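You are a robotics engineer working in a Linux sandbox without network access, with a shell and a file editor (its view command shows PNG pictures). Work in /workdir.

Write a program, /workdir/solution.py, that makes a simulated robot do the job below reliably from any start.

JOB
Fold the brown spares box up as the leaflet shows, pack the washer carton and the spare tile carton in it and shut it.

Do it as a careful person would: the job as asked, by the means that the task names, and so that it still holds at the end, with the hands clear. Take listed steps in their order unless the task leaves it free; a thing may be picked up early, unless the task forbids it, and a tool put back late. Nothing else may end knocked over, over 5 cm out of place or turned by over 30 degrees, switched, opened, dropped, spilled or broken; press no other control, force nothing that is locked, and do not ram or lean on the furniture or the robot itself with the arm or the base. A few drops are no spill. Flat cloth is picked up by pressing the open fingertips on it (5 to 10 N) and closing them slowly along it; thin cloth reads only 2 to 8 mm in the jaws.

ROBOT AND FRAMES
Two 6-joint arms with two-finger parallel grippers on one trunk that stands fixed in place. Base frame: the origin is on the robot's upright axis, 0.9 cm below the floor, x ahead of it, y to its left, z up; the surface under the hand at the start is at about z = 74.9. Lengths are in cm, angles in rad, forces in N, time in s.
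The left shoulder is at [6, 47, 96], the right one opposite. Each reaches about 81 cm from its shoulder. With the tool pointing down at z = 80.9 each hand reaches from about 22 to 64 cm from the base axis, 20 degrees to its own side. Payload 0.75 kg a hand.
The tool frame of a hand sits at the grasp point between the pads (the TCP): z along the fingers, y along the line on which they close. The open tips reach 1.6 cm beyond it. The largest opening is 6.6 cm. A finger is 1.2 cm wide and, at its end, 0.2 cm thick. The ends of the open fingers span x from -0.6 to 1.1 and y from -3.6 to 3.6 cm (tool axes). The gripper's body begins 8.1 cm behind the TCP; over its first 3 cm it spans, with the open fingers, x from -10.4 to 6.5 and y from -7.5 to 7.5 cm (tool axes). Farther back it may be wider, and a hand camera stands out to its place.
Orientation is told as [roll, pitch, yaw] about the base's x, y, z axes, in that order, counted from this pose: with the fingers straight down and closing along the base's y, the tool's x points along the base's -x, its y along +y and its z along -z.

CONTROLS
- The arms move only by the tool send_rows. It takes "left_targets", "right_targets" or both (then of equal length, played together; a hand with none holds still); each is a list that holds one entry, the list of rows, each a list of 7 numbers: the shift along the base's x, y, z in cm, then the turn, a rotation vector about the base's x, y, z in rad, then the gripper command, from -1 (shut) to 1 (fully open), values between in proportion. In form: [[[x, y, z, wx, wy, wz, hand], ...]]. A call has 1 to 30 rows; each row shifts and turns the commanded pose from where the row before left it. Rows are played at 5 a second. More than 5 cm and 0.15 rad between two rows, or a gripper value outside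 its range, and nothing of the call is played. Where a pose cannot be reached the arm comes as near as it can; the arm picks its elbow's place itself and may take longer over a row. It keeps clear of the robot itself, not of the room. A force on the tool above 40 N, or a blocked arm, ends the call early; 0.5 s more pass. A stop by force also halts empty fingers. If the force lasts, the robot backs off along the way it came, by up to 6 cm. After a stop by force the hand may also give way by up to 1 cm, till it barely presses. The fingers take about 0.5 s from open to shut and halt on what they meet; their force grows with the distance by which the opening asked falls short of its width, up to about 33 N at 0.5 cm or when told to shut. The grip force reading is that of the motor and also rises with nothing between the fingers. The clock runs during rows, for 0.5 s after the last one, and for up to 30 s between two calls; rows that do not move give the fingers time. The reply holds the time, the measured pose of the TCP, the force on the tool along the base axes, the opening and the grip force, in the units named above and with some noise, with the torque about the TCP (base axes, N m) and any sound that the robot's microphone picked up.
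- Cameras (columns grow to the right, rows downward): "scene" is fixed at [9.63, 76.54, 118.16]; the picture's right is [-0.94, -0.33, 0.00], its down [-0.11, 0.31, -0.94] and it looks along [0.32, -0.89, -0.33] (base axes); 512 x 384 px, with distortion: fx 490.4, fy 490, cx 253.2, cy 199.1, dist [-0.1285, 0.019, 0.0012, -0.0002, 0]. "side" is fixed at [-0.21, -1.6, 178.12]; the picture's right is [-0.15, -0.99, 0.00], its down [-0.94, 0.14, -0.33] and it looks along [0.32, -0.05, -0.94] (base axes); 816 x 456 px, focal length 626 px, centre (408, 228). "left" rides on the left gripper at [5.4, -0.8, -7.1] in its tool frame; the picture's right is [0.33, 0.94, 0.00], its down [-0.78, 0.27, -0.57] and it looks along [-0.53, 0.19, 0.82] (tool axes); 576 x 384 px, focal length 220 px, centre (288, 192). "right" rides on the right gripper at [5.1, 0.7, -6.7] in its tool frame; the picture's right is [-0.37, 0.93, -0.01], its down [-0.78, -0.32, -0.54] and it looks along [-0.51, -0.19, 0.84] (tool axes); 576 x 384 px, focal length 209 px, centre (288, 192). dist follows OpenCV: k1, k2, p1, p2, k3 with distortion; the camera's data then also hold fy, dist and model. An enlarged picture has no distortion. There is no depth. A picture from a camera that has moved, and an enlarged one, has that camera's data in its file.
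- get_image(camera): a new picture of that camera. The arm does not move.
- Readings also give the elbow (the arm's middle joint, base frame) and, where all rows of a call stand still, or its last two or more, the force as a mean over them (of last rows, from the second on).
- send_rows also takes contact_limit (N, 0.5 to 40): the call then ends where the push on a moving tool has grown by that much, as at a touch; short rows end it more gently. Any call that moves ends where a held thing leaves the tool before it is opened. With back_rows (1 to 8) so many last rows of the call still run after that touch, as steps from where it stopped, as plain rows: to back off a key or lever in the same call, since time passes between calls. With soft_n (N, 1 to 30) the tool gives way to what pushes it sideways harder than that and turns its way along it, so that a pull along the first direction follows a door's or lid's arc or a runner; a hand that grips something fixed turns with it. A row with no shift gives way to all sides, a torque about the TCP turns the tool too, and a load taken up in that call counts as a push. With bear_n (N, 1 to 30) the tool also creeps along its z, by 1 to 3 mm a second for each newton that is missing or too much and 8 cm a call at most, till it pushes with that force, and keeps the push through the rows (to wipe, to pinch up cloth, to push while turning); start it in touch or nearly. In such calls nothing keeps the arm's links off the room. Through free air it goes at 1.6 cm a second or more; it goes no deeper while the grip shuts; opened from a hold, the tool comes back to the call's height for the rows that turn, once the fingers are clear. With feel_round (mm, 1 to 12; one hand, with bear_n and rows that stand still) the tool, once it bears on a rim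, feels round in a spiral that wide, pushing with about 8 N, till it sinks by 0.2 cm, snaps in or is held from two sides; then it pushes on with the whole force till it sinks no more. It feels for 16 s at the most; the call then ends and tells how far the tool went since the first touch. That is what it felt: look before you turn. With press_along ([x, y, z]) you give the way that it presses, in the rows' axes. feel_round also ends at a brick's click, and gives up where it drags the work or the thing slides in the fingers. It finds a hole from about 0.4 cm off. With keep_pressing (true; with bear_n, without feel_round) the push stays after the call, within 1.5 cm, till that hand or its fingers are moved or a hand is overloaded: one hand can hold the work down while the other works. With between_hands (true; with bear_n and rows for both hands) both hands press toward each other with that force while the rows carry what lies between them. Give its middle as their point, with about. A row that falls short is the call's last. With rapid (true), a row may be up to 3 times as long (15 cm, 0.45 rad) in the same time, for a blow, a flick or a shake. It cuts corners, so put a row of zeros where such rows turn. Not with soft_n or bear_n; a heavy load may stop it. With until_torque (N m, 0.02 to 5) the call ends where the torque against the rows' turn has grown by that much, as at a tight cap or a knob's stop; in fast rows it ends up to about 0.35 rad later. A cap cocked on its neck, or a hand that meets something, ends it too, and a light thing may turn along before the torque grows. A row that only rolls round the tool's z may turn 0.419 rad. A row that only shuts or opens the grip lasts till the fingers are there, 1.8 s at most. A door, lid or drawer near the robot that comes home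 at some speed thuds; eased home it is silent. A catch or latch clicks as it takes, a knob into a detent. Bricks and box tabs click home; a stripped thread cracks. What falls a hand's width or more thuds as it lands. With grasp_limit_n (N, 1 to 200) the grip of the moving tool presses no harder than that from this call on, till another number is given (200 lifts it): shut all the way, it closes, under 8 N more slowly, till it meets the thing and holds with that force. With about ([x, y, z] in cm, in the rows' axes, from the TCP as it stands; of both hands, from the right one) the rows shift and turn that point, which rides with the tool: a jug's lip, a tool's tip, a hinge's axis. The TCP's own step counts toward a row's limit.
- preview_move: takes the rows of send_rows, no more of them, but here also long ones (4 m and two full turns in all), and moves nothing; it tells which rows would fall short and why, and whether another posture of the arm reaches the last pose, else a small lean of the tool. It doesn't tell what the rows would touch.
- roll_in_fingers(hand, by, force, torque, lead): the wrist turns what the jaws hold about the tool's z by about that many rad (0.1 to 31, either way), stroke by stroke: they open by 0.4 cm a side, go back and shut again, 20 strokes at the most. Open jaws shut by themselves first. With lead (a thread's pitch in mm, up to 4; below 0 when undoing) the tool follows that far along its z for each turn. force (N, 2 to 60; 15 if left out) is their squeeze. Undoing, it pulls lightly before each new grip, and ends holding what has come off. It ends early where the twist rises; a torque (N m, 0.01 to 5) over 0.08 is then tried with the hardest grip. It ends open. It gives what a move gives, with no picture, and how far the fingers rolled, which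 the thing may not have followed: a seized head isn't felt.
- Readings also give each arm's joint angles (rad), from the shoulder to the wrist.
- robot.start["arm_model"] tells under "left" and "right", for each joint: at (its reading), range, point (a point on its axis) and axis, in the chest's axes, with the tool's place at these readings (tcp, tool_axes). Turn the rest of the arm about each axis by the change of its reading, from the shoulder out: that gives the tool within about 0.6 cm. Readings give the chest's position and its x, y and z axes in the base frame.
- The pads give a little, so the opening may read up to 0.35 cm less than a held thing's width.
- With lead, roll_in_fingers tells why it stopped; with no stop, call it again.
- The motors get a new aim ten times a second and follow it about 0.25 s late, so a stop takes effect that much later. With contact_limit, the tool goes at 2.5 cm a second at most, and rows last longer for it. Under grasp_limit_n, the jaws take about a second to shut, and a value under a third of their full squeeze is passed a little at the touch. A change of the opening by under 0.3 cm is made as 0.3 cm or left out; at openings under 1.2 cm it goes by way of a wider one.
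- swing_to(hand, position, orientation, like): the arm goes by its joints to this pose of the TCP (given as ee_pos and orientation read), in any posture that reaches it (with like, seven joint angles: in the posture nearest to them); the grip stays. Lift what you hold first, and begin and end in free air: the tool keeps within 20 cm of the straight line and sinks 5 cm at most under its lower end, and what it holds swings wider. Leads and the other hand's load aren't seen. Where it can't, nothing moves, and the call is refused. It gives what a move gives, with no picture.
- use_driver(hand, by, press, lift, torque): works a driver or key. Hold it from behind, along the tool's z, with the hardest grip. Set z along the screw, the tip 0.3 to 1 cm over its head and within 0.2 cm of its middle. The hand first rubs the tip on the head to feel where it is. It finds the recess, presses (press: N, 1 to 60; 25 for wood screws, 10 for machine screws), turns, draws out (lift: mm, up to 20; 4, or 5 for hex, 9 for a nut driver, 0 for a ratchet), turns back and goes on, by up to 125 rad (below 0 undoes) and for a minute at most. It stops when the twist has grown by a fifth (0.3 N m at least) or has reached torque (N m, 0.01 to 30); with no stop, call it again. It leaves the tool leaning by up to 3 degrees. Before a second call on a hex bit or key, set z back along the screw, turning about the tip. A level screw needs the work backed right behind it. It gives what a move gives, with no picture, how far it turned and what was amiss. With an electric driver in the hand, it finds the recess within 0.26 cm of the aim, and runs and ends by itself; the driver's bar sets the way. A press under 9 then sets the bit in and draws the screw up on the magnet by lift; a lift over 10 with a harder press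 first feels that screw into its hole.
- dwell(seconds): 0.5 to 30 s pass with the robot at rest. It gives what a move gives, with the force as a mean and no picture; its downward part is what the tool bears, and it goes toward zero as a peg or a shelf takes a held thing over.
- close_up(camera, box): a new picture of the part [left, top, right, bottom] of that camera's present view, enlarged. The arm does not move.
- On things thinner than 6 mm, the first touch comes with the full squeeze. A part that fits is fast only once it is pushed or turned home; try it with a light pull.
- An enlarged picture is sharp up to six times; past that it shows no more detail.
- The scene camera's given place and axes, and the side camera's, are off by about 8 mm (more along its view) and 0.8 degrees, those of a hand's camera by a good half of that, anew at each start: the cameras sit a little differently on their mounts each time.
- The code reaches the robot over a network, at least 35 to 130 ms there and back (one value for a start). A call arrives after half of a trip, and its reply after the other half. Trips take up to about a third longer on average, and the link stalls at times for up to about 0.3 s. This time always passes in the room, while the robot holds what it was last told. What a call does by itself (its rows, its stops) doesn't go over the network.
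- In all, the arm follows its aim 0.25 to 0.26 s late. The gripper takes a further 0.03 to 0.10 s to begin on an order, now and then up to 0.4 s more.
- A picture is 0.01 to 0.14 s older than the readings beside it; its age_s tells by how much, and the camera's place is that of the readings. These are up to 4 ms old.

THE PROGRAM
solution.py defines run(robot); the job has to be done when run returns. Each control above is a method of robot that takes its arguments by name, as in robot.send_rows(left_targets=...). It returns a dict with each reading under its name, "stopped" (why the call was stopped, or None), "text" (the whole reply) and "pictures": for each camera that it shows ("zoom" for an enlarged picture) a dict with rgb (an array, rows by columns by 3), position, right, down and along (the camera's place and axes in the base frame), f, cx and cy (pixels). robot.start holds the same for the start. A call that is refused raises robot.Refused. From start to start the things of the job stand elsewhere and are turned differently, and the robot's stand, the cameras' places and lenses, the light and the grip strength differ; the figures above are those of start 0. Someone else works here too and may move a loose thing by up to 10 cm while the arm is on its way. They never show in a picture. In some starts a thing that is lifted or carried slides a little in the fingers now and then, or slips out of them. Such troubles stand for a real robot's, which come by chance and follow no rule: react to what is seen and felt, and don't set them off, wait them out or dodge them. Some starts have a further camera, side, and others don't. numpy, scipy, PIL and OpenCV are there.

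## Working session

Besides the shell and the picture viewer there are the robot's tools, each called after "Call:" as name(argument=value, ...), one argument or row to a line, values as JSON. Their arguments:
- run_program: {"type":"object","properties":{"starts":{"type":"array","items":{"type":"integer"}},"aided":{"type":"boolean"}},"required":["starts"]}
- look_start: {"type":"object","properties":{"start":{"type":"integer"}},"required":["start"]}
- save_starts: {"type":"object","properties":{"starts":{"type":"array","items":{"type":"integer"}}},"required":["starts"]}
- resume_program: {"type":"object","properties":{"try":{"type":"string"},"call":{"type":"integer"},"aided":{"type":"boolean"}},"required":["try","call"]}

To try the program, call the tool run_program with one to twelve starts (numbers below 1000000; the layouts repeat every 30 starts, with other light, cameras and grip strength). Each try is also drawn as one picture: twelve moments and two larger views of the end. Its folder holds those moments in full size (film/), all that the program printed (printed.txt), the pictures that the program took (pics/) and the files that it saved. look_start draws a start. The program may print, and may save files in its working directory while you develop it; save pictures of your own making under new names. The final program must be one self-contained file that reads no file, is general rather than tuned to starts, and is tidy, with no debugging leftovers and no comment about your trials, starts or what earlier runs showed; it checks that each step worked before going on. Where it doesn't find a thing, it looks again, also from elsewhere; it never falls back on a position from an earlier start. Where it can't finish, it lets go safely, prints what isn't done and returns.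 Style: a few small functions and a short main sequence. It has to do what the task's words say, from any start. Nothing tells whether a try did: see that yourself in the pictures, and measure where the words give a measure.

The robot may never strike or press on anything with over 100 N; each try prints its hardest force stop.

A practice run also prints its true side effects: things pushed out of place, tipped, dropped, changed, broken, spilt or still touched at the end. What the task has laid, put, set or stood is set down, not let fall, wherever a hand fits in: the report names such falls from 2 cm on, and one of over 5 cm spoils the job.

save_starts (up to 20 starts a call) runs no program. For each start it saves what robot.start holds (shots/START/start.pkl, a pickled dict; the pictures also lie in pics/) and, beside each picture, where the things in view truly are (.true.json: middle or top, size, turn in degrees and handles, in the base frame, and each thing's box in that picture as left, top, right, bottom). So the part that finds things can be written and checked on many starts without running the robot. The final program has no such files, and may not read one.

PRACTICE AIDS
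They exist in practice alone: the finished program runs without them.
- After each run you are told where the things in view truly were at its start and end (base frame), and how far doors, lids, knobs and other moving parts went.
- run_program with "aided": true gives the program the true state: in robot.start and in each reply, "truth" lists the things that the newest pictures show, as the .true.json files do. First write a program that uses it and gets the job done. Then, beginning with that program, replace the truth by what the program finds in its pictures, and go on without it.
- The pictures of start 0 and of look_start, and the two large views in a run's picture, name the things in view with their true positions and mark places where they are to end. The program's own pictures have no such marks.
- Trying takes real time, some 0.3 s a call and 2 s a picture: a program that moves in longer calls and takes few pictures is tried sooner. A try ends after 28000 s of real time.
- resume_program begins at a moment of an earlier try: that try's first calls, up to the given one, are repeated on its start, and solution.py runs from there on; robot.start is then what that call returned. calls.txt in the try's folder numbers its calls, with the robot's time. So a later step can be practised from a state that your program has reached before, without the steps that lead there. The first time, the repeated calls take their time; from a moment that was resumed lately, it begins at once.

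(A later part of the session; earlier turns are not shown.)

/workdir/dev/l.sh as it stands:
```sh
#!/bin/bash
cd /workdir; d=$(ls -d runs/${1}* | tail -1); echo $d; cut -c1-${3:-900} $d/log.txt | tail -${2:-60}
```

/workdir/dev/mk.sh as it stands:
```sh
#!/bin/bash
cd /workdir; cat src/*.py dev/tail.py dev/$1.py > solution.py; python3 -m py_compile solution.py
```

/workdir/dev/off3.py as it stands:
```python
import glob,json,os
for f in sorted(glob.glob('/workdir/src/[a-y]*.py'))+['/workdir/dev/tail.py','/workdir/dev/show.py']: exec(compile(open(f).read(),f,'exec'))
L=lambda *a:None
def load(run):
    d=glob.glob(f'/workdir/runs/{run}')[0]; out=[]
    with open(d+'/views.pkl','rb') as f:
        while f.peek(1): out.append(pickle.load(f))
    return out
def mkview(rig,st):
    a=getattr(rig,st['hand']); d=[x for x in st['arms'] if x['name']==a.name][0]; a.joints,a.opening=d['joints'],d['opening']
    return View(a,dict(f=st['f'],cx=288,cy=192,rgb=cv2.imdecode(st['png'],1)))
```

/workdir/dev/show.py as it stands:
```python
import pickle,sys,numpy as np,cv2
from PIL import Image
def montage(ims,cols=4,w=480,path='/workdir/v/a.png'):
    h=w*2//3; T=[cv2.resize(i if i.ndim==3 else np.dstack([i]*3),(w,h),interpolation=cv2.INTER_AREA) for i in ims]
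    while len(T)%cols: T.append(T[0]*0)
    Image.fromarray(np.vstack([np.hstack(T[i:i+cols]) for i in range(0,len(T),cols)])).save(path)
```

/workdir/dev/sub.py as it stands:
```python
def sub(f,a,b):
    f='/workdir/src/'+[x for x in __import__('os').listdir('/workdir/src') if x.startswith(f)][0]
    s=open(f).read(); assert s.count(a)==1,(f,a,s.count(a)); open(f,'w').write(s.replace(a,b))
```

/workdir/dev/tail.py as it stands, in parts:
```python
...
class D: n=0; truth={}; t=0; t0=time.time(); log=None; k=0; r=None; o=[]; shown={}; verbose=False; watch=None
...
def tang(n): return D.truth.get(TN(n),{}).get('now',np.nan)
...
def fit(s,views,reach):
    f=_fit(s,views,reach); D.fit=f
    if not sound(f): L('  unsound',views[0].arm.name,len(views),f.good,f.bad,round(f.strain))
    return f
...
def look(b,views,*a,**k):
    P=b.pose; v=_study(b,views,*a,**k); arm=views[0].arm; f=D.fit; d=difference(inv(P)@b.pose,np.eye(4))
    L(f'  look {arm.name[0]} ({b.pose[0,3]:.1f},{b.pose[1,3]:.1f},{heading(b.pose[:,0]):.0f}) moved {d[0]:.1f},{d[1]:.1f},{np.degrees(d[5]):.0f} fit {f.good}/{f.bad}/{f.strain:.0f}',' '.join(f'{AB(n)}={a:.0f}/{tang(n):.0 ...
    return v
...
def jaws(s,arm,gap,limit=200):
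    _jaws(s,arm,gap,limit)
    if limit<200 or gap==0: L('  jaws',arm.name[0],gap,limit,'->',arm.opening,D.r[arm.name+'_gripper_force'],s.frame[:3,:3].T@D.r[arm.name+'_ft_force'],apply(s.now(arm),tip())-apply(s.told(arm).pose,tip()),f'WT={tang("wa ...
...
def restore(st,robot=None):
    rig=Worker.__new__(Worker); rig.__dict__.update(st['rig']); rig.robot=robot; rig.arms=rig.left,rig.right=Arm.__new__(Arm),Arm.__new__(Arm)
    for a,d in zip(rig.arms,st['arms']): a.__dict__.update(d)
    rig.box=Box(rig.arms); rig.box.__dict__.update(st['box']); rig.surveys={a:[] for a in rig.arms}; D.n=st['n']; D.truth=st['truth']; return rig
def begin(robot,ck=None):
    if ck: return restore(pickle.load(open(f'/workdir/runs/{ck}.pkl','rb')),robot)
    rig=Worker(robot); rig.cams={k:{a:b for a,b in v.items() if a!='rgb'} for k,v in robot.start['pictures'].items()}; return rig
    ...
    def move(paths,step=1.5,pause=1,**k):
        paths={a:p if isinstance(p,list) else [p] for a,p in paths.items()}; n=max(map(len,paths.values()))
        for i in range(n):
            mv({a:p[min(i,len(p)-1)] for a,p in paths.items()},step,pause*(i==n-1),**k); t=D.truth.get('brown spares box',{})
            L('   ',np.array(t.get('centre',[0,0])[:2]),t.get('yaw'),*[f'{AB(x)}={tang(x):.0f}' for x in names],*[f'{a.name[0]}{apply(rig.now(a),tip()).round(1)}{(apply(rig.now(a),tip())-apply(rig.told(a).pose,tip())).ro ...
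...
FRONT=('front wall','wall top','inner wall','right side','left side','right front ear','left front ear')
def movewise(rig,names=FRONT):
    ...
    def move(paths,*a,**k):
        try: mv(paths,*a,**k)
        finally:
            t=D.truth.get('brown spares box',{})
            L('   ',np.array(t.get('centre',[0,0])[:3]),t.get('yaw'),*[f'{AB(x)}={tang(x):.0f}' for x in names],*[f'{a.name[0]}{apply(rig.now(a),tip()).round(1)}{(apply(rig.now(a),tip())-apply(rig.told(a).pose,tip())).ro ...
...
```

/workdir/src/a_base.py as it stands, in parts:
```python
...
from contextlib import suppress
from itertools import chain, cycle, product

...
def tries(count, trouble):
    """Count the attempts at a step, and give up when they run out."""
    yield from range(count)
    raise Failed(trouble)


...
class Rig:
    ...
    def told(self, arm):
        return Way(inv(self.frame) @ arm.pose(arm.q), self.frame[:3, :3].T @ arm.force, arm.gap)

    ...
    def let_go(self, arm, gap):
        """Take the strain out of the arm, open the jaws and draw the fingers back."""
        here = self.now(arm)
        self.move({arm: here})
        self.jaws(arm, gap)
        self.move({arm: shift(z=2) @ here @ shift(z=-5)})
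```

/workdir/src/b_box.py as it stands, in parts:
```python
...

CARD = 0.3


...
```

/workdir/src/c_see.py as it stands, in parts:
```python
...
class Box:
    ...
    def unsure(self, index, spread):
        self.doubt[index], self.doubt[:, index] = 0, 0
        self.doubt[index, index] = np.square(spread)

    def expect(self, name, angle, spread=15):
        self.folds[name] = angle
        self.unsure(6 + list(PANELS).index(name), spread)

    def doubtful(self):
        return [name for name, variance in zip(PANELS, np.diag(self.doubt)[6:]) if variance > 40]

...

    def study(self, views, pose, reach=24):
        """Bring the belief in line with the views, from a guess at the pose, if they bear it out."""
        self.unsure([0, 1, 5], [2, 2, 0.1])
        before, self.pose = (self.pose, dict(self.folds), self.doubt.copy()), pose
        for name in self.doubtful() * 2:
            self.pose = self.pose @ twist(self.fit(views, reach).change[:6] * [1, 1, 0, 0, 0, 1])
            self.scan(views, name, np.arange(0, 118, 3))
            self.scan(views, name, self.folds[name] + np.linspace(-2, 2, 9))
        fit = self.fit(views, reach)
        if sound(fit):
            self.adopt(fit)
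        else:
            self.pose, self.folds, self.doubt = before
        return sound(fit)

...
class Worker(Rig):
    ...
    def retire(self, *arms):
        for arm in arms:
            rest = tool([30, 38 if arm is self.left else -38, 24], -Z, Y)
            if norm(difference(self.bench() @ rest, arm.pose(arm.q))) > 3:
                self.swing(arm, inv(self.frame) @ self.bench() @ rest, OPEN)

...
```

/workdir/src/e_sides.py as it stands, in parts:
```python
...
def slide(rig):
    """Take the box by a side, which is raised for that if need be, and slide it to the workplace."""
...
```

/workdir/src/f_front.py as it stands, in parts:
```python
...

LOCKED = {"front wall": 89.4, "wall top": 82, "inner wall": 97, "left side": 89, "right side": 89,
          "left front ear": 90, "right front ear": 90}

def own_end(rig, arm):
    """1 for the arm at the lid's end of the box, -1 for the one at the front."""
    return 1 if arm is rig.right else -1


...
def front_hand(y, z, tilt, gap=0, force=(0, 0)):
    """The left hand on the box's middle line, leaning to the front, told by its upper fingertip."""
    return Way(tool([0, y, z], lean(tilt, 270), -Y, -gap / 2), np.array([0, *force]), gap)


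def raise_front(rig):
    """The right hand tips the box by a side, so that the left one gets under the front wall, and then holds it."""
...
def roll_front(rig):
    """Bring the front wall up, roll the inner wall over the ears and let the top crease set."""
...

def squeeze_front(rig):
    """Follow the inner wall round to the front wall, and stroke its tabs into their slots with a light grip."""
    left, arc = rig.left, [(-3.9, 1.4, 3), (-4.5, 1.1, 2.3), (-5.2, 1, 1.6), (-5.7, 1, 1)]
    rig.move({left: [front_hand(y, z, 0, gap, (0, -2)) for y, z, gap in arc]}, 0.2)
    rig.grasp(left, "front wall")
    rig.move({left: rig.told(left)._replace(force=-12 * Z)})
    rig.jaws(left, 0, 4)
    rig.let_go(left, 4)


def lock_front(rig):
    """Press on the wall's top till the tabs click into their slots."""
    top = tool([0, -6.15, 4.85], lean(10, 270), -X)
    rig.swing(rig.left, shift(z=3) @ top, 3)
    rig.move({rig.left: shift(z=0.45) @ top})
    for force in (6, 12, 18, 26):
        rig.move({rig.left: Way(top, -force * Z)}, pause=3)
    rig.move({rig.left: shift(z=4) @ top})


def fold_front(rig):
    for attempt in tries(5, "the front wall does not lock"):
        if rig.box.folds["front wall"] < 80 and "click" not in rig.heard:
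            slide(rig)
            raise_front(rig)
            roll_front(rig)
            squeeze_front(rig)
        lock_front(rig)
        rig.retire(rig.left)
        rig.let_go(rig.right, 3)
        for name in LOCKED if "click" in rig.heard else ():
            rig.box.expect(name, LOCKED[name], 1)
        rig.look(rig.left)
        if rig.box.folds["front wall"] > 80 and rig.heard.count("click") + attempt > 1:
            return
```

```bash
cd /workdir && cat > dev/o40.py <<'E'
exec(open('dev/off3.py').read())
for run in ['087_start92','087_start101','087_start108','087_start114','097_start121','097_start123','097_start129','097_start131','097_start125','097_start135']:
    S=load(run); done=0; i=0
    while i<len(S)-2 and done<2:
        st=S[i]; rig=restore(pickle.loads(pickle.dumps(S[i+2])))
        if st['box']['doubt'][7,7]>40 and len({s['hand'] for s in S[i:i+3]})==1:
            views=[mkview(rig,s) for s in S[i:i+3]]; b=rig.box; b.unsure([0,1,5],[2,2,.1])
            f0=b.fit(views,24); keep=dict(b.folds)
            b.folds={**keep,**LOCKED}; f2=b.fit(views,24)
            for n in LOCKED: b.expect(n,LOCKED[n],1)
            f1=b.fit(views,24)
            print(run,st['n'],st['hand'],'believed',f0.good,f0.bad,'locked',f1.good,f1.bad,'loose',f2.good,f2.bad,*[f'{tang(x):.0f}' for x in FRONT[:3]]); done+=1; i+=3
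        else: i+=1
E
python3 dev/o40.py
```

```text
087_start92 684 left believed 146 113 locked 122 41 loose 77 141 22 49 22
087_start92 695 right believed 346 6 locked 331 3 loose 265 50 nan nan nan
087_start101 508 left believed 307 63 locked 200 69 loose 268 92 46 40 63
087_start101 553 left believed 295 50 locked 176 67 loose 164 150 41 40 66
087_start108 504 left believed 249 12 locked 132 65 loose 168 77 47 49 63
087_start108 547 left believed 240 10 locked 118 127 loose 147 123 41 47 68
087_start114 507 left believed 226 29 locked 152 48 loose 175 64 49 55 46
087_start114 540 right believed 268 6 locked 160 36 loose 146 77 52 51 46
097_start121 469 right believed 162 67 locked 201 9 loose 214 12 90 70 106
097_start121 475 right believed 252 127 locked 298 17 loose 299 17 nan 70 nan
097_start123 502 right believed 235 67 locked 331 3 loose 329 3 90 70 106
097_start129 521 right believed 224 81 locked 352 1 loose 350 1 89 80 98
097_start129 528 right believed 320 111 locked 423 0 loose 423 0 89 80 98
097_start131 523 right believed 179 70 locked 310 4 loose 310 3 90 70 106
097_start125 535 right believed 309 6 locked 126 85 loose 163 66 52 58 34
097_start125 571 right believed 285 6 locked 111 101 loose 150 96 52 45 58
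097_start135 488 right believed 237 42 locked 135 102 loose 169 93 52 58 41
```

```bash
cd /workdir && python3 - <<'E'
exec(open('dev/sub.py').read())
s=open('src/f_front.py').read()
a=s.index('def squeeze_front'); b=s.index('def lock_front'); c=s.index('def fold_front')
new='''def squeeze_front(rig):
    """Squeeze the inner wall's end to the front wall, and stroke the tabs into their slots with a light grip."""
    left = rig.left
    for _ in tries(4, "the inner wall does not come round"):
        rig.move({left: [front_hand(-3.6, z, 0, 3.4, (0, -2)) for z in (1.1, 0.45)]}, 0.3)
        rig.move({left: [front_hand(-5.2, 0.45, 0, 1.6), front_hand(-5.8, 0.45, 0, 1)]}, 0.3)
        rig.jaws(left, 0)
        if 0.5 < left.opening < 1.1:
            break
    rig.move({left: rig.told(left)._replace(force=-12 * Z)})
    rig.jaws(left, 0, 4)
    rig.let_go(left, 4)


'''
end='''def fold_front(rig):
    for _ in tries(5, "the front wall does not stay up"):
        if rig.box.folds["front wall"] > 80:
            break
        slide(rig)
        raise_front(rig)
        roll_front(rig)
        squeeze_front(rig)
        rig.retire(rig.left)
        rig.let_go(rig.right, 3)
        rig.look(rig.left)
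    rig.retire(rig.right)
    for _ in tries(3, "the tabs do not click home"):
        lock_front(rig)
        rig.look(rig.left)
        if rig.heard.count("click") > 1:
            break
'''
s=s[:a]+new+s[b:c]+end
i=s.index('LOCKED = '); j=s.index('def own_end'); locked=s[i:j].rstrip()+'\n'
s=s[:i]+s[j:]
open('src/f_front.py','w').write(s)
sub('b','CARD = 0.3\n','CARD = 0.3\n'+locked)
sub('c','''    def study(self, views, pose, reach=24):
''','''    def merit(self, views, folds):
        """How well the views bear the box out with some folds changed."""
        trial = copy(self)
        trial.folds = {**self.folds, **folds}
        fit = trial.fit(views, 24)
        return fit.good - fit.bad

    def study(self, views, pose, reach=24):
''')
sub('c','''        for name in self.doubtful() * 2:
''','''        if "front wall" in self.doubtful() and self.merit(views, LOCKED) > self.merit(views, {}):
            for name, angle in LOCKED.items():
                self.expect(name, angle, 1)
        for name in self.doubtful() * 2:
''')
sub('a','from itertools','from copy import copy\nfrom itertools')
E
cat > dev/g31.py <<'E'
def go(robot):
    rig=begin(robot,open('/workdir/dev/ck').read().strip()+'/ck_fold_ears'); left=rig.left
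    global squeeze_front
    sq=squeeze_front
    def squeeze_front(rig):
        mv=rig.move; movewise(rig,FRONT[:3]); sq(rig); rig.move=mv
    fold_front(rig)
E
dev/mk.sh g31
```

```text
(no output)
```

Call:
resume_program(
  try="087_start101",
  call=466,
  aided=true,
)

```text
start 101: the program ran to its end; ended at 1410 s after 58 calls; force stops 0; side effects: none; picture: runs/098_start101/film.png
truly, at the start (base frame, cm): brown spares box middle [36.8, -7.2, 74.1], turned -114.0 degrees; washer carton middle [36.9, 13.8, 74.9], turned -116.0 degrees; brown spares box inside top [36.9, -7.3, 74.3], turned -114.0 degrees; spare tile carton middle [48.3, 8.0, 74.9], turned -40.0 degrees; brown spares box right back ear middle [40.9, -19.8, 74.1], turned to 0.0 degrees (shut 90.0, open 0.0); brown spares box right side middle [32.8, -16.3, 74.1], turned to -0.0 degrees (shut 90.0, open 0.0); brown spares box back wall middle [45.0, -10.8, 74.1], turned to -0.0 degrees (shut 90.0, open 0.0); brown spares box right lid wing middle [49.3, -22.4, 74.1], turned to 0.0 degrees (shut 90.0, open 0.0); brown spares box right front ear middle [24.4, -12.6, 74.1], turned to -0.0 degrees (shut 90.0, open 0.0); brown spares box lid middle [52.7, -14.1, 74.1], turned to -0.0 degrees (shut 90.0, open 0.0); brown spares box front wall middle [28.6, -3.6, 74.1], turned to -0.0 degrees (shut 90.0, open 0.0); brown spares box left front ear middle [32.3, 5.6, 74.1], turned to -0.0 degrees (shut 90.0, open 0.0); brown spares box wall top middle [26.2, -2.6, 74.1], turned to -0.0 degrees (shut 90.0, open 0.0); brown spares box left side middle [40.7, 1.9, 74.1], turned to -0.0 degrees (shut 90.0, open 0.0); brown spares box left back ear middle [48.9, -1.7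, 74.1], turned to 0.0 degrees (shut 90.0, open 0.0); brown spares box inner wall middle [23.9, -1.5, 74.1], turned to -0.0 degrees (shut 90.0, open 0.0)
truly, at the end (base frame, cm): brown spares box middle [35.5, 1.7, 74.2], turned -180.0 degrees; washer carton middle [34.4, 28.3, 74.9], turned -103.0 degrees; brown spares box inside top [35.5, 1.5, 74.3], turned -180.0 degrees; spare tile carton middle [41.8, 26.6, 74.9], turned -28.0 degrees; brown spares box wall top middle [35.5, 8.0, 78.7], turned to 81.2 degrees (shut 90.0, open 0.0); brown spares box left side middle [43.2, 1.7, 76.4], turned to 88.7 degrees (shut 90.0, open 0.0); brown spares box left front ear middle [40.3, 8.0, 76.5], turned to 89.6 degrees (shut 90.0, open 0.0); brown spares box inner wall middle [35.5, 7.6, 76.5], turned to 97.8 degrees (shut 90.0, open 0.0); brown spares box front wall middle [35.5, 8.3, 76.4], turned to 89.4 degrees (shut 90.0, open 0.0); brown spares box left back ear middle [40.8, -4.9, 76.5], turned to 83.2 degrees (shut 90.0, open 0.0); brown spares box right front ear middle [30.7, 8.0, 76.4], turned to 89.6 degrees (shut 90.0, open 0.0); brown spares box right side middle [27.9, 1.6, 76.4], turned to 89.7 degrees (shut 90.0, open 0.0); brown spares box right back ear middle [30.5, -4.9, 76.4], turned to 85.7 degrees (shut 90.0, open 0.0); brown spares box back wall middle [35.6, -7.3, 74.2], turned to -0.2 degrees (shut 90.0, open 0.0); brown spares box lid middle [35.7, -15.7, 74.2], turned to 0.2 degrees (shut 90.0, open 0.0); brown spares box left lid wing middle [44.5, -15.9, 74.2], turned to 0.0 degrees (shut 90.0, open 0.0)
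truly, parts that move: brown spares box right back ear turns from 90 (shut) to 0 (open) degrees: 0 at the start, 0 to 85.9 on the way, 85.7 at the end; brown spares box right side turns from 90 (shut) to 0 (open) degrees: -0 at the start, -0 to 90 on the way, 89.7 at the end; brown spares box back wall turns from 90 (shut) to 0 (open) degrees: -0 at the start, -0.2 to 12 on the way, -0.2 at the end; brown spares box right lid wing turns from 90 (shut) to 0 (open) degrees: 0 at the start, 0 to 1 on the way, 1 at the end; brown spares box right front ear turns from 90 (shut) to 0 (open) degrees: -0 at the start, -0 to 97.4 on the way, 89.6 at the end; brown spares box lid turns from 90 (shut) to 0 (open) degrees: -0 at the start, -0 to 4.2 on the way, 0.2 at the end; brown spares box front wall turns from 90 (shut) to 0 (open) degrees: -0 at the start, -0 to 91 on the way, 89.4 at the end; brown spares box left front ear turns from 90 (shut) to 0 (open) degrees: -0 at the start, -0 to 98.7 on the way, 89.6 at the end
```

```bash
cd /workdir && dev/l.sh 098 40 150; grep 'CK fold_ears' runs/097_start{121,123,125,135}/log.txt | cut -c1-50
```

```text
runs/098_start101
466 raise_front t=0/0
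473   jaws r 0 18 -> 0.22 17.2 [0.71 1.59 1.2 ] [-0.11 -0.26 -0.07] 
476 roll_front t=1273/29
480 squeeze_front t=1294/66
481     [35.5  0.6 74.1] 178.0 FW=90 WT=98 IW=52 l[ 0.2 -5.2  0.3][ 0.2  0.1 -0.1][-1.  2.  4.] 3.35
482   !! stopped stopped in row 6 (left hand): the held thing left the tool; the commanded pose is now the measured one
483     [35.6  0.6 74.3] 179.0 FW=90 WT=80 IW=99 l[ 0.1 -6.1  0.4][ 0.1  0.2 -0.1][-2.  3. -3.] 1.02
484   !! heard click, click
484     [35.7  0.6 74.3] 179.0 FW=90 WT=81 IW=100 l[ 0.1 -6.2  0.5][0.1 0.1 0. ][-0.  1. -5.] 0.84
484   jaws l 0 200 -> 0.84 25.8 [-0.39  1.   -5.2 ] [0.05 0.1  0.04] WT=81
485     [35.6  0.7 74.2] -180.0 FW=90 WT=81 IW=100 l[ 0.2 -6.3  0.3][ 0.2 -0.  -0.2][-2.  3.  9.] 0.84
486     [35.6  0.7 74.2] -180.0 FW=90 WT=81 IW=100 l[ 0.2 -6.3  0.3][ 0.2 -0.  -0.2][-1.  3. 10.] 0.84
486   jaws l 0 4 -> 0.84 25.4 [-0.88  3.21 10.  ] [ 0.18 -0.01 -0.17] WT=81
487     [35.6  0.7 74.2] 180.0 FW=90 WT=81 IW=100 l[ 0.2 -6.3  0.3][-0.  0.  0.][-2.  2. -4.] 0.84
488     [35.6  0.7 74.2] 180.0 FW=89 WT=81 IW=98 l[-0.1 -5.9  0.8][-0.3  0.4  0.5][-2.  4. -2.] 4.03
489     [35.6  0.7 74.2] 180.0 FW=89 WT=81 IW=98 l[-0.2 -5.8  7.8][-0.4  0.6  0.5][-1.  0. -2.] 4.03
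508   unsound left 3 229 98 3
508   look l (35.6,1.4,180) moved -0.3,-0.5,-1 fit 369/1/2 FW=90/89 WT=82/81 IW=97/98 RS=91/90 LS=90/89 RFE=90/90 LFE=90/90 RBE=86/86 LBE=84/83
508 lock_front t=1365/133
524   look l (35.3,1.8,-180) moved 0.3,-0.4,0 fit 353/2/1 
524 END FW=89 WT=81 IW=98 RS=90 LS=89 RFE=90 LFE=90 RBE=86 LBE=83 t=1410/165
runs/097_start121/log.txt:439 CK fold_ears RS=72 L
runs/097_start123/log.txt:471 CK fold_ears RS=76 L
runs/097_start125/log.txt:502 CK fold_ears RS=75 L
runs/097_start135/log.txt:458 CK fold_ears RS=76 L
```

```bash
cd /workdir && dev/mk.sh g1 && wc -l src/*.py && cat src/f_front.py
```

```text
  313 src/a_base.py
   76 src/b_box.py
  415 src/c_see.py
   89 src/d_cartons.py
  176 src/e_sides.py
  128 src/f_front.py
  235 src/g_lid.py
   30 src/z_main.py
 1462 total

# ---------------------------------------------------------------- the ears and the front wall

def own_end(rig, arm):
    """1 for the arm at the lid's end of the box, -1 for the one at the front."""
    return 1 if arm is rig.right else -1


def hold_down(rig, arm):
    end = own_end(rig, arm)
    pose = tool([0, 0.5 + 9.5 * end, CARD + 0.4], lean(45, 90 * end), end * X)
    rig.swing(arm, shift(z=7.4) @ pose, 0)
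    rig.move({arm: shift(z=0.6) @ pose}, pause=0)
    rig.move({arm: [pose, Way(pose, -16 * Z)]}, 0.4)


def fold_ear(rig, arm, name, top):
    """Sweep an ear round with one finger, past square, since it springs back."""
    end, side = own_end(rig, arm), np.sign(PANELS[name].hinge[0])

    def finger(angle, off=0, force=0):
        along, behind = (turn(Z, side * end * a)[:3, :3] @ (end * Y) for a in (angle, angle - 90))
        tilt = 0.3 * behind * [side * behind[0] < 0, 1, 0] + 0.05 * end * Y
        at = [7.8 * side, 6.33 * end, 1 + 0.6 * abs(behind[1])] + (4.1 - 0.25 * end) * along
        return Way(tool(at + (off + 0.15 + abs(behind) @ [0.1, 0.55, 0]) * behind, -Z - tilt, end * X, 1.6 * side * end),
                   -force * behind)

    angle = rig.box.folds[name]
    rig.box.expect(name, 84)
    rig.swing(arm, shift(z=5) @ finger(angle, 1.6).pose, 3)
    rig.move({arm: finger(angle, 1.6)})
    rig.move({arm: [finger(a, 0, a / 60) for a in np.linspace(angle, top, 12)]}, 0.7)
    rig.wait(10)
    rig.move({arm: [finger(120), finger(100), finger(85), shift(z=5) @ finger(85).pose]}, 0.8)


def fold_ears(rig):
    for arm, pair in ((rig.right, " back ear"), (rig.left, " front ear")):
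        for attempt in tries(5, "the ears do not stay in"):
            sides = [side for side in ("right", "left") if rig.box.folds[side + pair] < 70]
            if not sides:
                break
            slide(rig)
            rig.frame, holder = rig.box.pose, rig.other(arm)
            rig.retire(arm)
            hold_down(rig, holder)
            for side in sides:
                rig.box.expect(side + " side", rig.box.folds[side + " side"], 7)
                fold_ear(rig, arm, side + pair, 136 + 3 * attempt)
            rig.retire(arm)
            rig.let_go(holder, 0)
            rig.look(arm)


def front_hand(y, z, tilt, gap=0, force=(0, 0)):
    """The left hand on the box's middle line, leaning to the front, told by its upper fingertip."""
    return Way(tool([0, y, z], lean(tilt, 270), -Y, -gap / 2), np.array([0, *force]), gap)


def raise_front(rig):
    """The right hand tips the box by a side, so that the left one gets under the front wall, and then holds it."""
    left, right = rig.arms
    rig.frame, grip = rig.box.pose, tool([7.65, 0.5, 1.6], lean(35, 90), X)
    tipped = [turn(-X, angle, 6.65 * Y) @ grip for angle in (9, 18)]
    rig.swing(left, front_hand(-18, 7, 42).pose, 0)
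    rig.swing(right, shift(0.5, 0, 5) @ grip, 4)
    rig.move({right: [shift(0.5) @ grip, grip]})
    rig.grasp(right, "right side", 18)
    rig.move({right: tipped})
    rig.move({left: [front_hand(-17.5, 2, 42), front_hand(-13.5, 1.2, 42)]})
    rig.move({right: [tipped[0], grip, Way(grip, -14 * Z)]}, 0.5)


def roll_front(rig):
    """Bring the front wall up, roll the inner wall over the ears and let the top crease set."""
    up = [(-10, 2.5, 42, 0, (1, 1)), (-7, 3.5, 42, 0, (3, 0)), (-6.8, 8.3, 40, 4.8, (2, 0)), (-4.4, 7.7, 35, 4.8, (3, -1))]
    if rig.box.folds["wall top"] + rig.box.folds["inner wall"] > 80:    # sprung open again, it stands like a hook
        up = [(-12, 6.8, 42, 6.5), (-4.2, 6.8, 42, 6.5), (-3.3, 6.5, 42, 5.1, (3, 0))]
    over = [(-2.9, 6, 30, 4.8, (2, -3)), (-2.6, 4.85, 22, 4.6, (1, -4))]
    down = [(-2.9, 3.1, 10, 4, (0, -3)), (-3.3, 1.9, 0, 3.7, (0, -3))]
    for name in ("front wall", "wall top", "inner wall"):
        rig.box.expect(name, 50)
    for ways, step in ((up, 0.5), (over, 0.5), (down, 0.4)):
        rig.move({rig.left: [front_hand(*way) for way in ways]}, step)
    rig.wait(10)


def squeeze_front(rig):
    """Squeeze the inner wall's end to the front wall, and stroke the tabs into their slots with a light grip."""
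    left = rig.left
    for _ in tries(4, "the inner wall does not come round"):
        rig.move({left: [front_hand(-3.6, z, 0, 3.4, (0, -2)) for z in (1.1, 0.45)]}, 0.3)
        rig.move({left: [front_hand(-5.2, 0.45, 0, 1.6), front_hand(-5.8, 0.45, 0, 1)]}, 0.3)
        rig.jaws(left, 0)
        if 0.5 < left.opening < 1.1:
            break
    rig.move({left: rig.told(left)._replace(force=-12 * Z)})
    rig.jaws(left, 0, 4)
    rig.let_go(left, 4)


def lock_front(rig):
    """Press on the wall's top till the tabs click into their slots."""
    top = tool([0, -6.15, 4.85], lean(10, 270), -X)
    rig.swing(rig.left, shift(z=3) @ top, 3)
    rig.move({rig.left: shift(z=0.45) @ top})
    for force in (6, 12, 18, 26):
        rig.move({rig.left: Way(top, -force * Z)}, pause=3)
    rig.move({rig.left: shift(z=4) @ top})


def fold_front(rig):
    for _ in tries(5, "the front wall does not stay up"):
        if rig.box.folds["front wall"] > 80:
            break
        slide(rig)
        raise_front(rig)
        roll_front(rig)
        squeeze_front(rig)
        rig.retire(rig.left)
        rig.let_go(rig.right, 3)
        rig.look(rig.left)
    rig.retire(rig.right)
    for _ in tries(3, "the tabs do not click home"):
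        lock_front(rig)
        rig.look(rig.left)
        if rig.heard.count("click") > 1:
            break
```

Call:
run_program(
  starts=[140,141,142,143,144,145,146,147,148,149,152,156],
  aided=true,
)

```text
start 140: the program ran to its end; ended at 1974 s after 762 calls; force stops 0; side effects: none; picture: runs/099_start140/film.png
truly, at the start (base frame, cm): brown spares box middle [32.6, -14.6, 75.1], turned -84.0 degrees; washer carton middle [38.8, 10.9, 76.0], turned -150.0 degrees; brown spares box inside top [32.8, -14.5, 75.3], turned -84.0 degrees; spare tile carton middle [34.1, 24.7, 75.9], turned -99.0 degrees; brown spares box left side middle [31.5, -4.7, 75.1], turned to -0.0 degrees (shut 90.0, open 0.0); brown spares box left back ear middle [40.3, -3.7, 75.1], turned to 0.0 degrees (shut 90.0, open 0.0); brown spares box front wall middle [23.7, -15.6, 75.1], turned to -0.0 degrees (shut 90.0, open 0.0); brown spares box wall top middle [21.2, -15.9, 75.1], turned to -0.0 degrees (shut 90.0, open 0.0); brown spares box left front ear middle [22.4, -5.8, 75.1], turned to -0.0 degrees (shut 90.0, open 0.0); brown spares box inner wall middle [18.6, -16.2, 75.1], turned to -0.0 degrees (shut 90.0, open 0.0); brown spares box left lid wing middle [49.1, -3.7, 75.1], turned to 0.0 degrees (shut 90.0, open 0.0); brown spares box right front ear middle [24.6, -25.4, 75.1], turned to -0.0 degrees (shut 90.0, open 0.0); leaflet middle [58.5, 26.7, 88.2], turned -94.0 degrees; brown spares box right side middle [33.7, -24.4, 75.1], turned to -0.0 degrees (shut 90.0, open 0.0); brown spares box back wall middle [41.5, -13.5, 75.1], turned to -0.0 degrees (shut 90.0, open 0.0); brown spares box right back ear middle [42.5, -23.4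, 75.1], turned to 0.0 degrees (shut 90.0, open 0.0)
truly, at the end (base frame, cm): brown spares box middle [35.9, 4.9, 75.1], turned -178.0 degrees; washer carton middle [39.0, 4.6, 76.3], turned -88.0 degrees; brown spares box inside top [35.9, 4.7, 75.3], turned -178.0 degrees; spare tile carton middle [32.5, 4.1, 76.2], turned -87.0 degrees; yellow float middle [29.6, -39.1, 76.5], turned -83.0 degrees; valve housing middle [40.3, -35.4, 78.1], turned -53.0 degrees; ring weight middle [37.8, -50.6, 75.6], turned -103.0 degrees; plunger tube middle [50.9, -46.2, 79.3], turned -65.0 degrees; seal ring middle [33.4, -56.9, 75.3], turned -42.0 degrees; brown spares box wall top middle [35.7, 11.2, 79.7], turned to 83.6 degrees (shut 90.0, open 0.0); leaflet middle [58.7, 26.9, 88.2], turned -93.0 degrees; brown spares box right front ear middle [30.9, 11.0, 77.4], turned to 89.6 degrees (shut 90.0, open 0.0); brown spares box front wall middle [35.7, 11.5, 77.4], turned to 89.4 degrees (shut 90.0, open 0.0); brown spares box inner wall middle [35.7, 10.8, 77.5], turned to 95.4 degrees (shut 90.0, open 0.0); brown spares box lid flap middle [35.7, 10.4, 77.2], turned to 84.1 degrees (shut 90.0, open 0.0); brown spares box left front ear middle [40.5, 11.3, 77.4], turned to 89.6 degrees (shut 90.0, open 0.0)
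truly, parts that move: brown spares box left side turns from 90 (shut) to 0 (open) degrees: -0 at the start, -0 to 135 on the way, 89.7 at the end; brown spares box left back ear turns from 90 (shut) to 0 (open) degrees: 0 at the start, -1.5 to 139.1 on the way, 89.6 at the end; brown spares box front wall turns from 90 (shut) to 0 (open) degrees: -0 at the start, -0 to 91 on the way, 89.4 at the end; brown spares box wall top turns from 90 (shut) to 0 (open) degrees: -0 at the start, -0 to 98.5 on the way, 83.6 at the end; brown spares box left front ear turns from 90 (shut) to 0 (open) degrees: -0 at the start, -1.5 to 138.3 on the way, 89.6 at the end; brown spares box inner wall turns from 90 (shut) to 0 (open) degrees: -0 at the start, -0 to 99.3 on the way, 95.4 at the end; brown spares box left lid wing turns from 90 (shut) to 0 (open) degrees: 0 at the start, -0.4 to 158.2 on the way, 93.7 at the end; brown spares box right front ear turns from 90 (shut) to 0 (open) degrees: -0 at the start, -11.6 to 145.4 on the way, 89.6 at the end

start 141: the program ran to its end; ended at 1921 s after 733 calls; force stops 0; side effects: none; picture: runs/099_start141/film.png
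truly, at the start (base frame, cm): brown spares box middle [37.3, -16.8, 74.5], turned -103.0 degrees; washer carton middle [33.0, 2.8, 75.3], turned -32.0 degrees; brown spares box inside top [37.4, -16.8, 74.6], turned -103.0 degrees; spare tile carton middle [39.9, 9.1, 75.3], turned 89.0 degrees; brown spares box right side middle [35.1, -26.4, 74.5], turned to -0.0 degrees (shut 90.0, open 0.0); valve housing middle [32.6, -43.7, 77.8], turned -78.0 degrees; brown spares box right back ear middle [43.7, -28.4, 74.5], turned to 0.0 degrees (shut 90.0, open 0.0); brown spares box left front ear middle [30.5, -5.1, 74.5], turned to -0.0 degrees (shut 90.0, open 0.0); plunger tube middle [42.3, -46.1, 78.7], turned -106.0 degrees; brown spares box left side middle [39.5, -7.1, 74.5], turned to -0.0 degrees (shut 90.0, open 0.0); brown spares box right front ear middle [26.1, -24.4, 74.5], turned to -0.0 degrees (shut 90.0, open 0.0); brown spares box back wall middle [46.0, -18.7, 74.5], turned to -0.0 degrees (shut 90.0, open 0.0); brown spares box right lid wing middle [52.4, -29.3, 74.5], turned to 0.0 degrees (shut 90.0, open 0.0); brown spares box front wall middle [28.5, -14.8, 74.5], turned to -0.0 degrees (shut 90.0, open 0.0); brown spares box wall top middle [26.0, -14.2, 74.5], turned to -0.0 degrees (shut 90.0, open 0.0); brown spares box left back ear middle [48.1, -9.1, 74.5], turned to 0.0 degrees (shut 90.0, open 0.0)
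truly, at the end (base frame, cm): brown spares box middle [35.6, 4.1, 74.5], turned 180.0 degrees; washer carton middle [38.8, 4.1, 75.6], turned 85.0 degrees; brown spares box inside top [35.6, 4.0, 74.6], turned 180.0 degrees; spare tile carton middle [32.7, 3.7, 75.6], turned 89.0 degrees; valve housing middle [32.6, -43.7, 77.8], turned -78.0 degrees; plunger tube middle [42.3, -46.1, 78.7], turned -106.0 degrees; yellow float middle [22.4, -45.8, 75.8], turned -68.0 degrees; ring weight middle [30.3, -54.9, 75.0], turned -114.0 degrees; seal ring middle [17.6, -56.9, 74.8], turned -54.0 degrees; brown spares box wall top middle [35.6, 10.5, 79.1], turned to 82.3 degrees (shut 90.0, open 0.0); brown spares box right front ear middle [30.8, 10.5, 76.8], turned to 89.6 degrees (shut 90.0, open 0.0); brown spares box front wall middle [35.6, 10.8, 76.8], turned to 89.4 degrees (shut 90.0, open 0.0); brown spares box inner wall middle [35.6, 10.1, 76.9], turned to 96.7 degrees (shut 90.0, open 0.0); brown spares box lid flap middle [35.6, 9.7, 76.7], turned to 84.6 degrees (shut 90.0, open 0.0); brown spares box left front ear middle [40.4, 10.5, 76.8], turned to 89.6 degrees (shut 90.0, open 0.0); leaflet middle [55.5, -61.1, 87.6], turned -98.0 degrees
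truly, parts that move: brown spares box right side turns from 90 (shut) to 0 (open) degrees: -0 at the start, -0 to 134.2 on the way, 89.6 at the end; brown spares box right back ear turns from 90 (shut) to 0 (open) degrees: 0 at the start, -0.2 to 143.4 on the way, 89.6 at the end; brown spares box left front ear turns from 90 (shut) to 0 (open) degrees: -0 at the start, -12.9 to 138.3 on the way, 89.6 at the end; brown spares box left side turns from 90 (shut) to 0 (open) degrees: -0 at the start, -0 to 140.5 on the way, 89.6 at the end; brown spares box right front ear turns from 90 (shut) to 0 (open) degrees: -0 at the start, -0.2 to 142.4 on the way, 89.6 at the end; brown spares box back wall turns from 90 (shut) to 0 (open) degrees: -0 at the start, -1.9 to 90.6 on the way, 87.4 at the end; brown spares box right lid wing turns from 90 (shut) to 0 (open) degrees: 0 at the start, -0.6 to 155.7 on the way, 92.2 at the end; brown spares box front wall turns from 90 (shut) to 0 (open) degrees: -0 at the start, -0 to 90.9 on the way, 89.4 at the end

start 142: the program ran to its end; ended at 1977 s after 749 calls; force stops 0; side effects: none; picture: runs/099_start142/film.png
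truly, at the start (base frame, cm): brown spares box middle [44.3, -16.8, 73.3], turned 23.0 degrees; washer carton middle [37.7, 21.9, 74.1], turned -8.0 degrees; brown spares box inside top [44.2, -16.6, 73.5], turned 23.0 degrees; spare tile carton middle [47.1, 23.2, 74.2], turned -63.0 degrees; brown spares box left back ear middle [31.7, -12.6, 73.3], turned to 0.0 degrees (shut 90.0, open 0.0); brown spares box left side middle [35.2, -20.7, 73.3], turned to -0.0 degrees (shut 90.0, open 0.0); brown spares box back wall middle [40.7, -8.6, 73.3], turned to -0.0 degrees (shut 90.0, open 0.0); brown spares box left lid wing middle [29.2, -4.2, 73.3], turned to 0.0 degrees (shut 90.0, open 0.0); brown spares box lid flap middle [34.2, 6.4, 73.3], turned to 0.0 degrees (shut 90.0, open 0.0); brown spares box lid middle [37.4, -0.9, 73.3], turned to -0.0 degrees (shut 90.0, open 0.0); brown spares box right lid wing middle [45.4, 2.9, 73.3], turned to 0.0 degrees (shut 90.0, open 0.0); brown spares box left front ear middle [38.9, -29.2, 73.3], turned to -0.0 degrees (shut 90.0, open 0.0); brown spares box right back ear middle [49.8, -4.7, 73.3], turned to 0.0 degrees (shut 90.0, open 0.0); brown spares box front wall middle [47.9, -25.0, 73.3], turned to -0.0 degrees (shut 90.0, open 0.0); brown spares box right side middle [53.4, -12.8, 73.3], turned to -0.0 degrees (shut 90.0, open 0.0); brown spares box wall top middle [48.9, -27.4, 73.3], turned to -0.0 degrees (shut 90.0, open 0.0)
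truly, at the end (base frame, cm): brown spares box middle [34.7, 4.1, 73.3], turned -179.0 degrees; washer carton middle [31.9, 3.8, 74.4], turned 85.0 degrees; brown spares box inside top [34.7, 4.0, 73.5], turned -179.0 degrees; spare tile carton middle [37.6, 3.7, 74.5], turned -86.0 degrees; valve housing middle [33.9, -45.1, 76.6], turned -39.0 degrees; yellow float middle [24.5, -41.2, 74.6], turned -122.0 degrees; plunger tube middle [44.0, -41.2, 77.8], turned -81.0 degrees; seal ring middle [23.4, -49.8, 73.6], turned -118.0 degrees; ring weight middle [37.4, -55.0, 73.8], turned -127.0 degrees; brown spares box wall top middle [34.7, 10.5, 77.9], turned to 84.7 degrees (shut 90.0, open 0.0); brown spares box right front ear middle [29.9, 10.4, 75.6], turned to 89.6 degrees (shut 90.0, open 0.0); brown spares box front wall middle [34.7, 10.8, 75.6], turned to 89.4 degrees (shut 90.0, open 0.0); brown spares box inner wall middle [34.7, 10.1, 75.7], turned to 94.4 degrees (shut 90.0, open 0.0); brown spares box lid flap middle [34.7, 9.7, 75.8], turned to 85.6 degrees (shut 90.0, open 0.0); leaflet middle [59.1, -53.2, 86.5], turned -88.0 degrees; brown spares box left front ear middle [39.5, 10.5, 75.6], turned to 89.6 degrees (shut 90.0, open 0.0)
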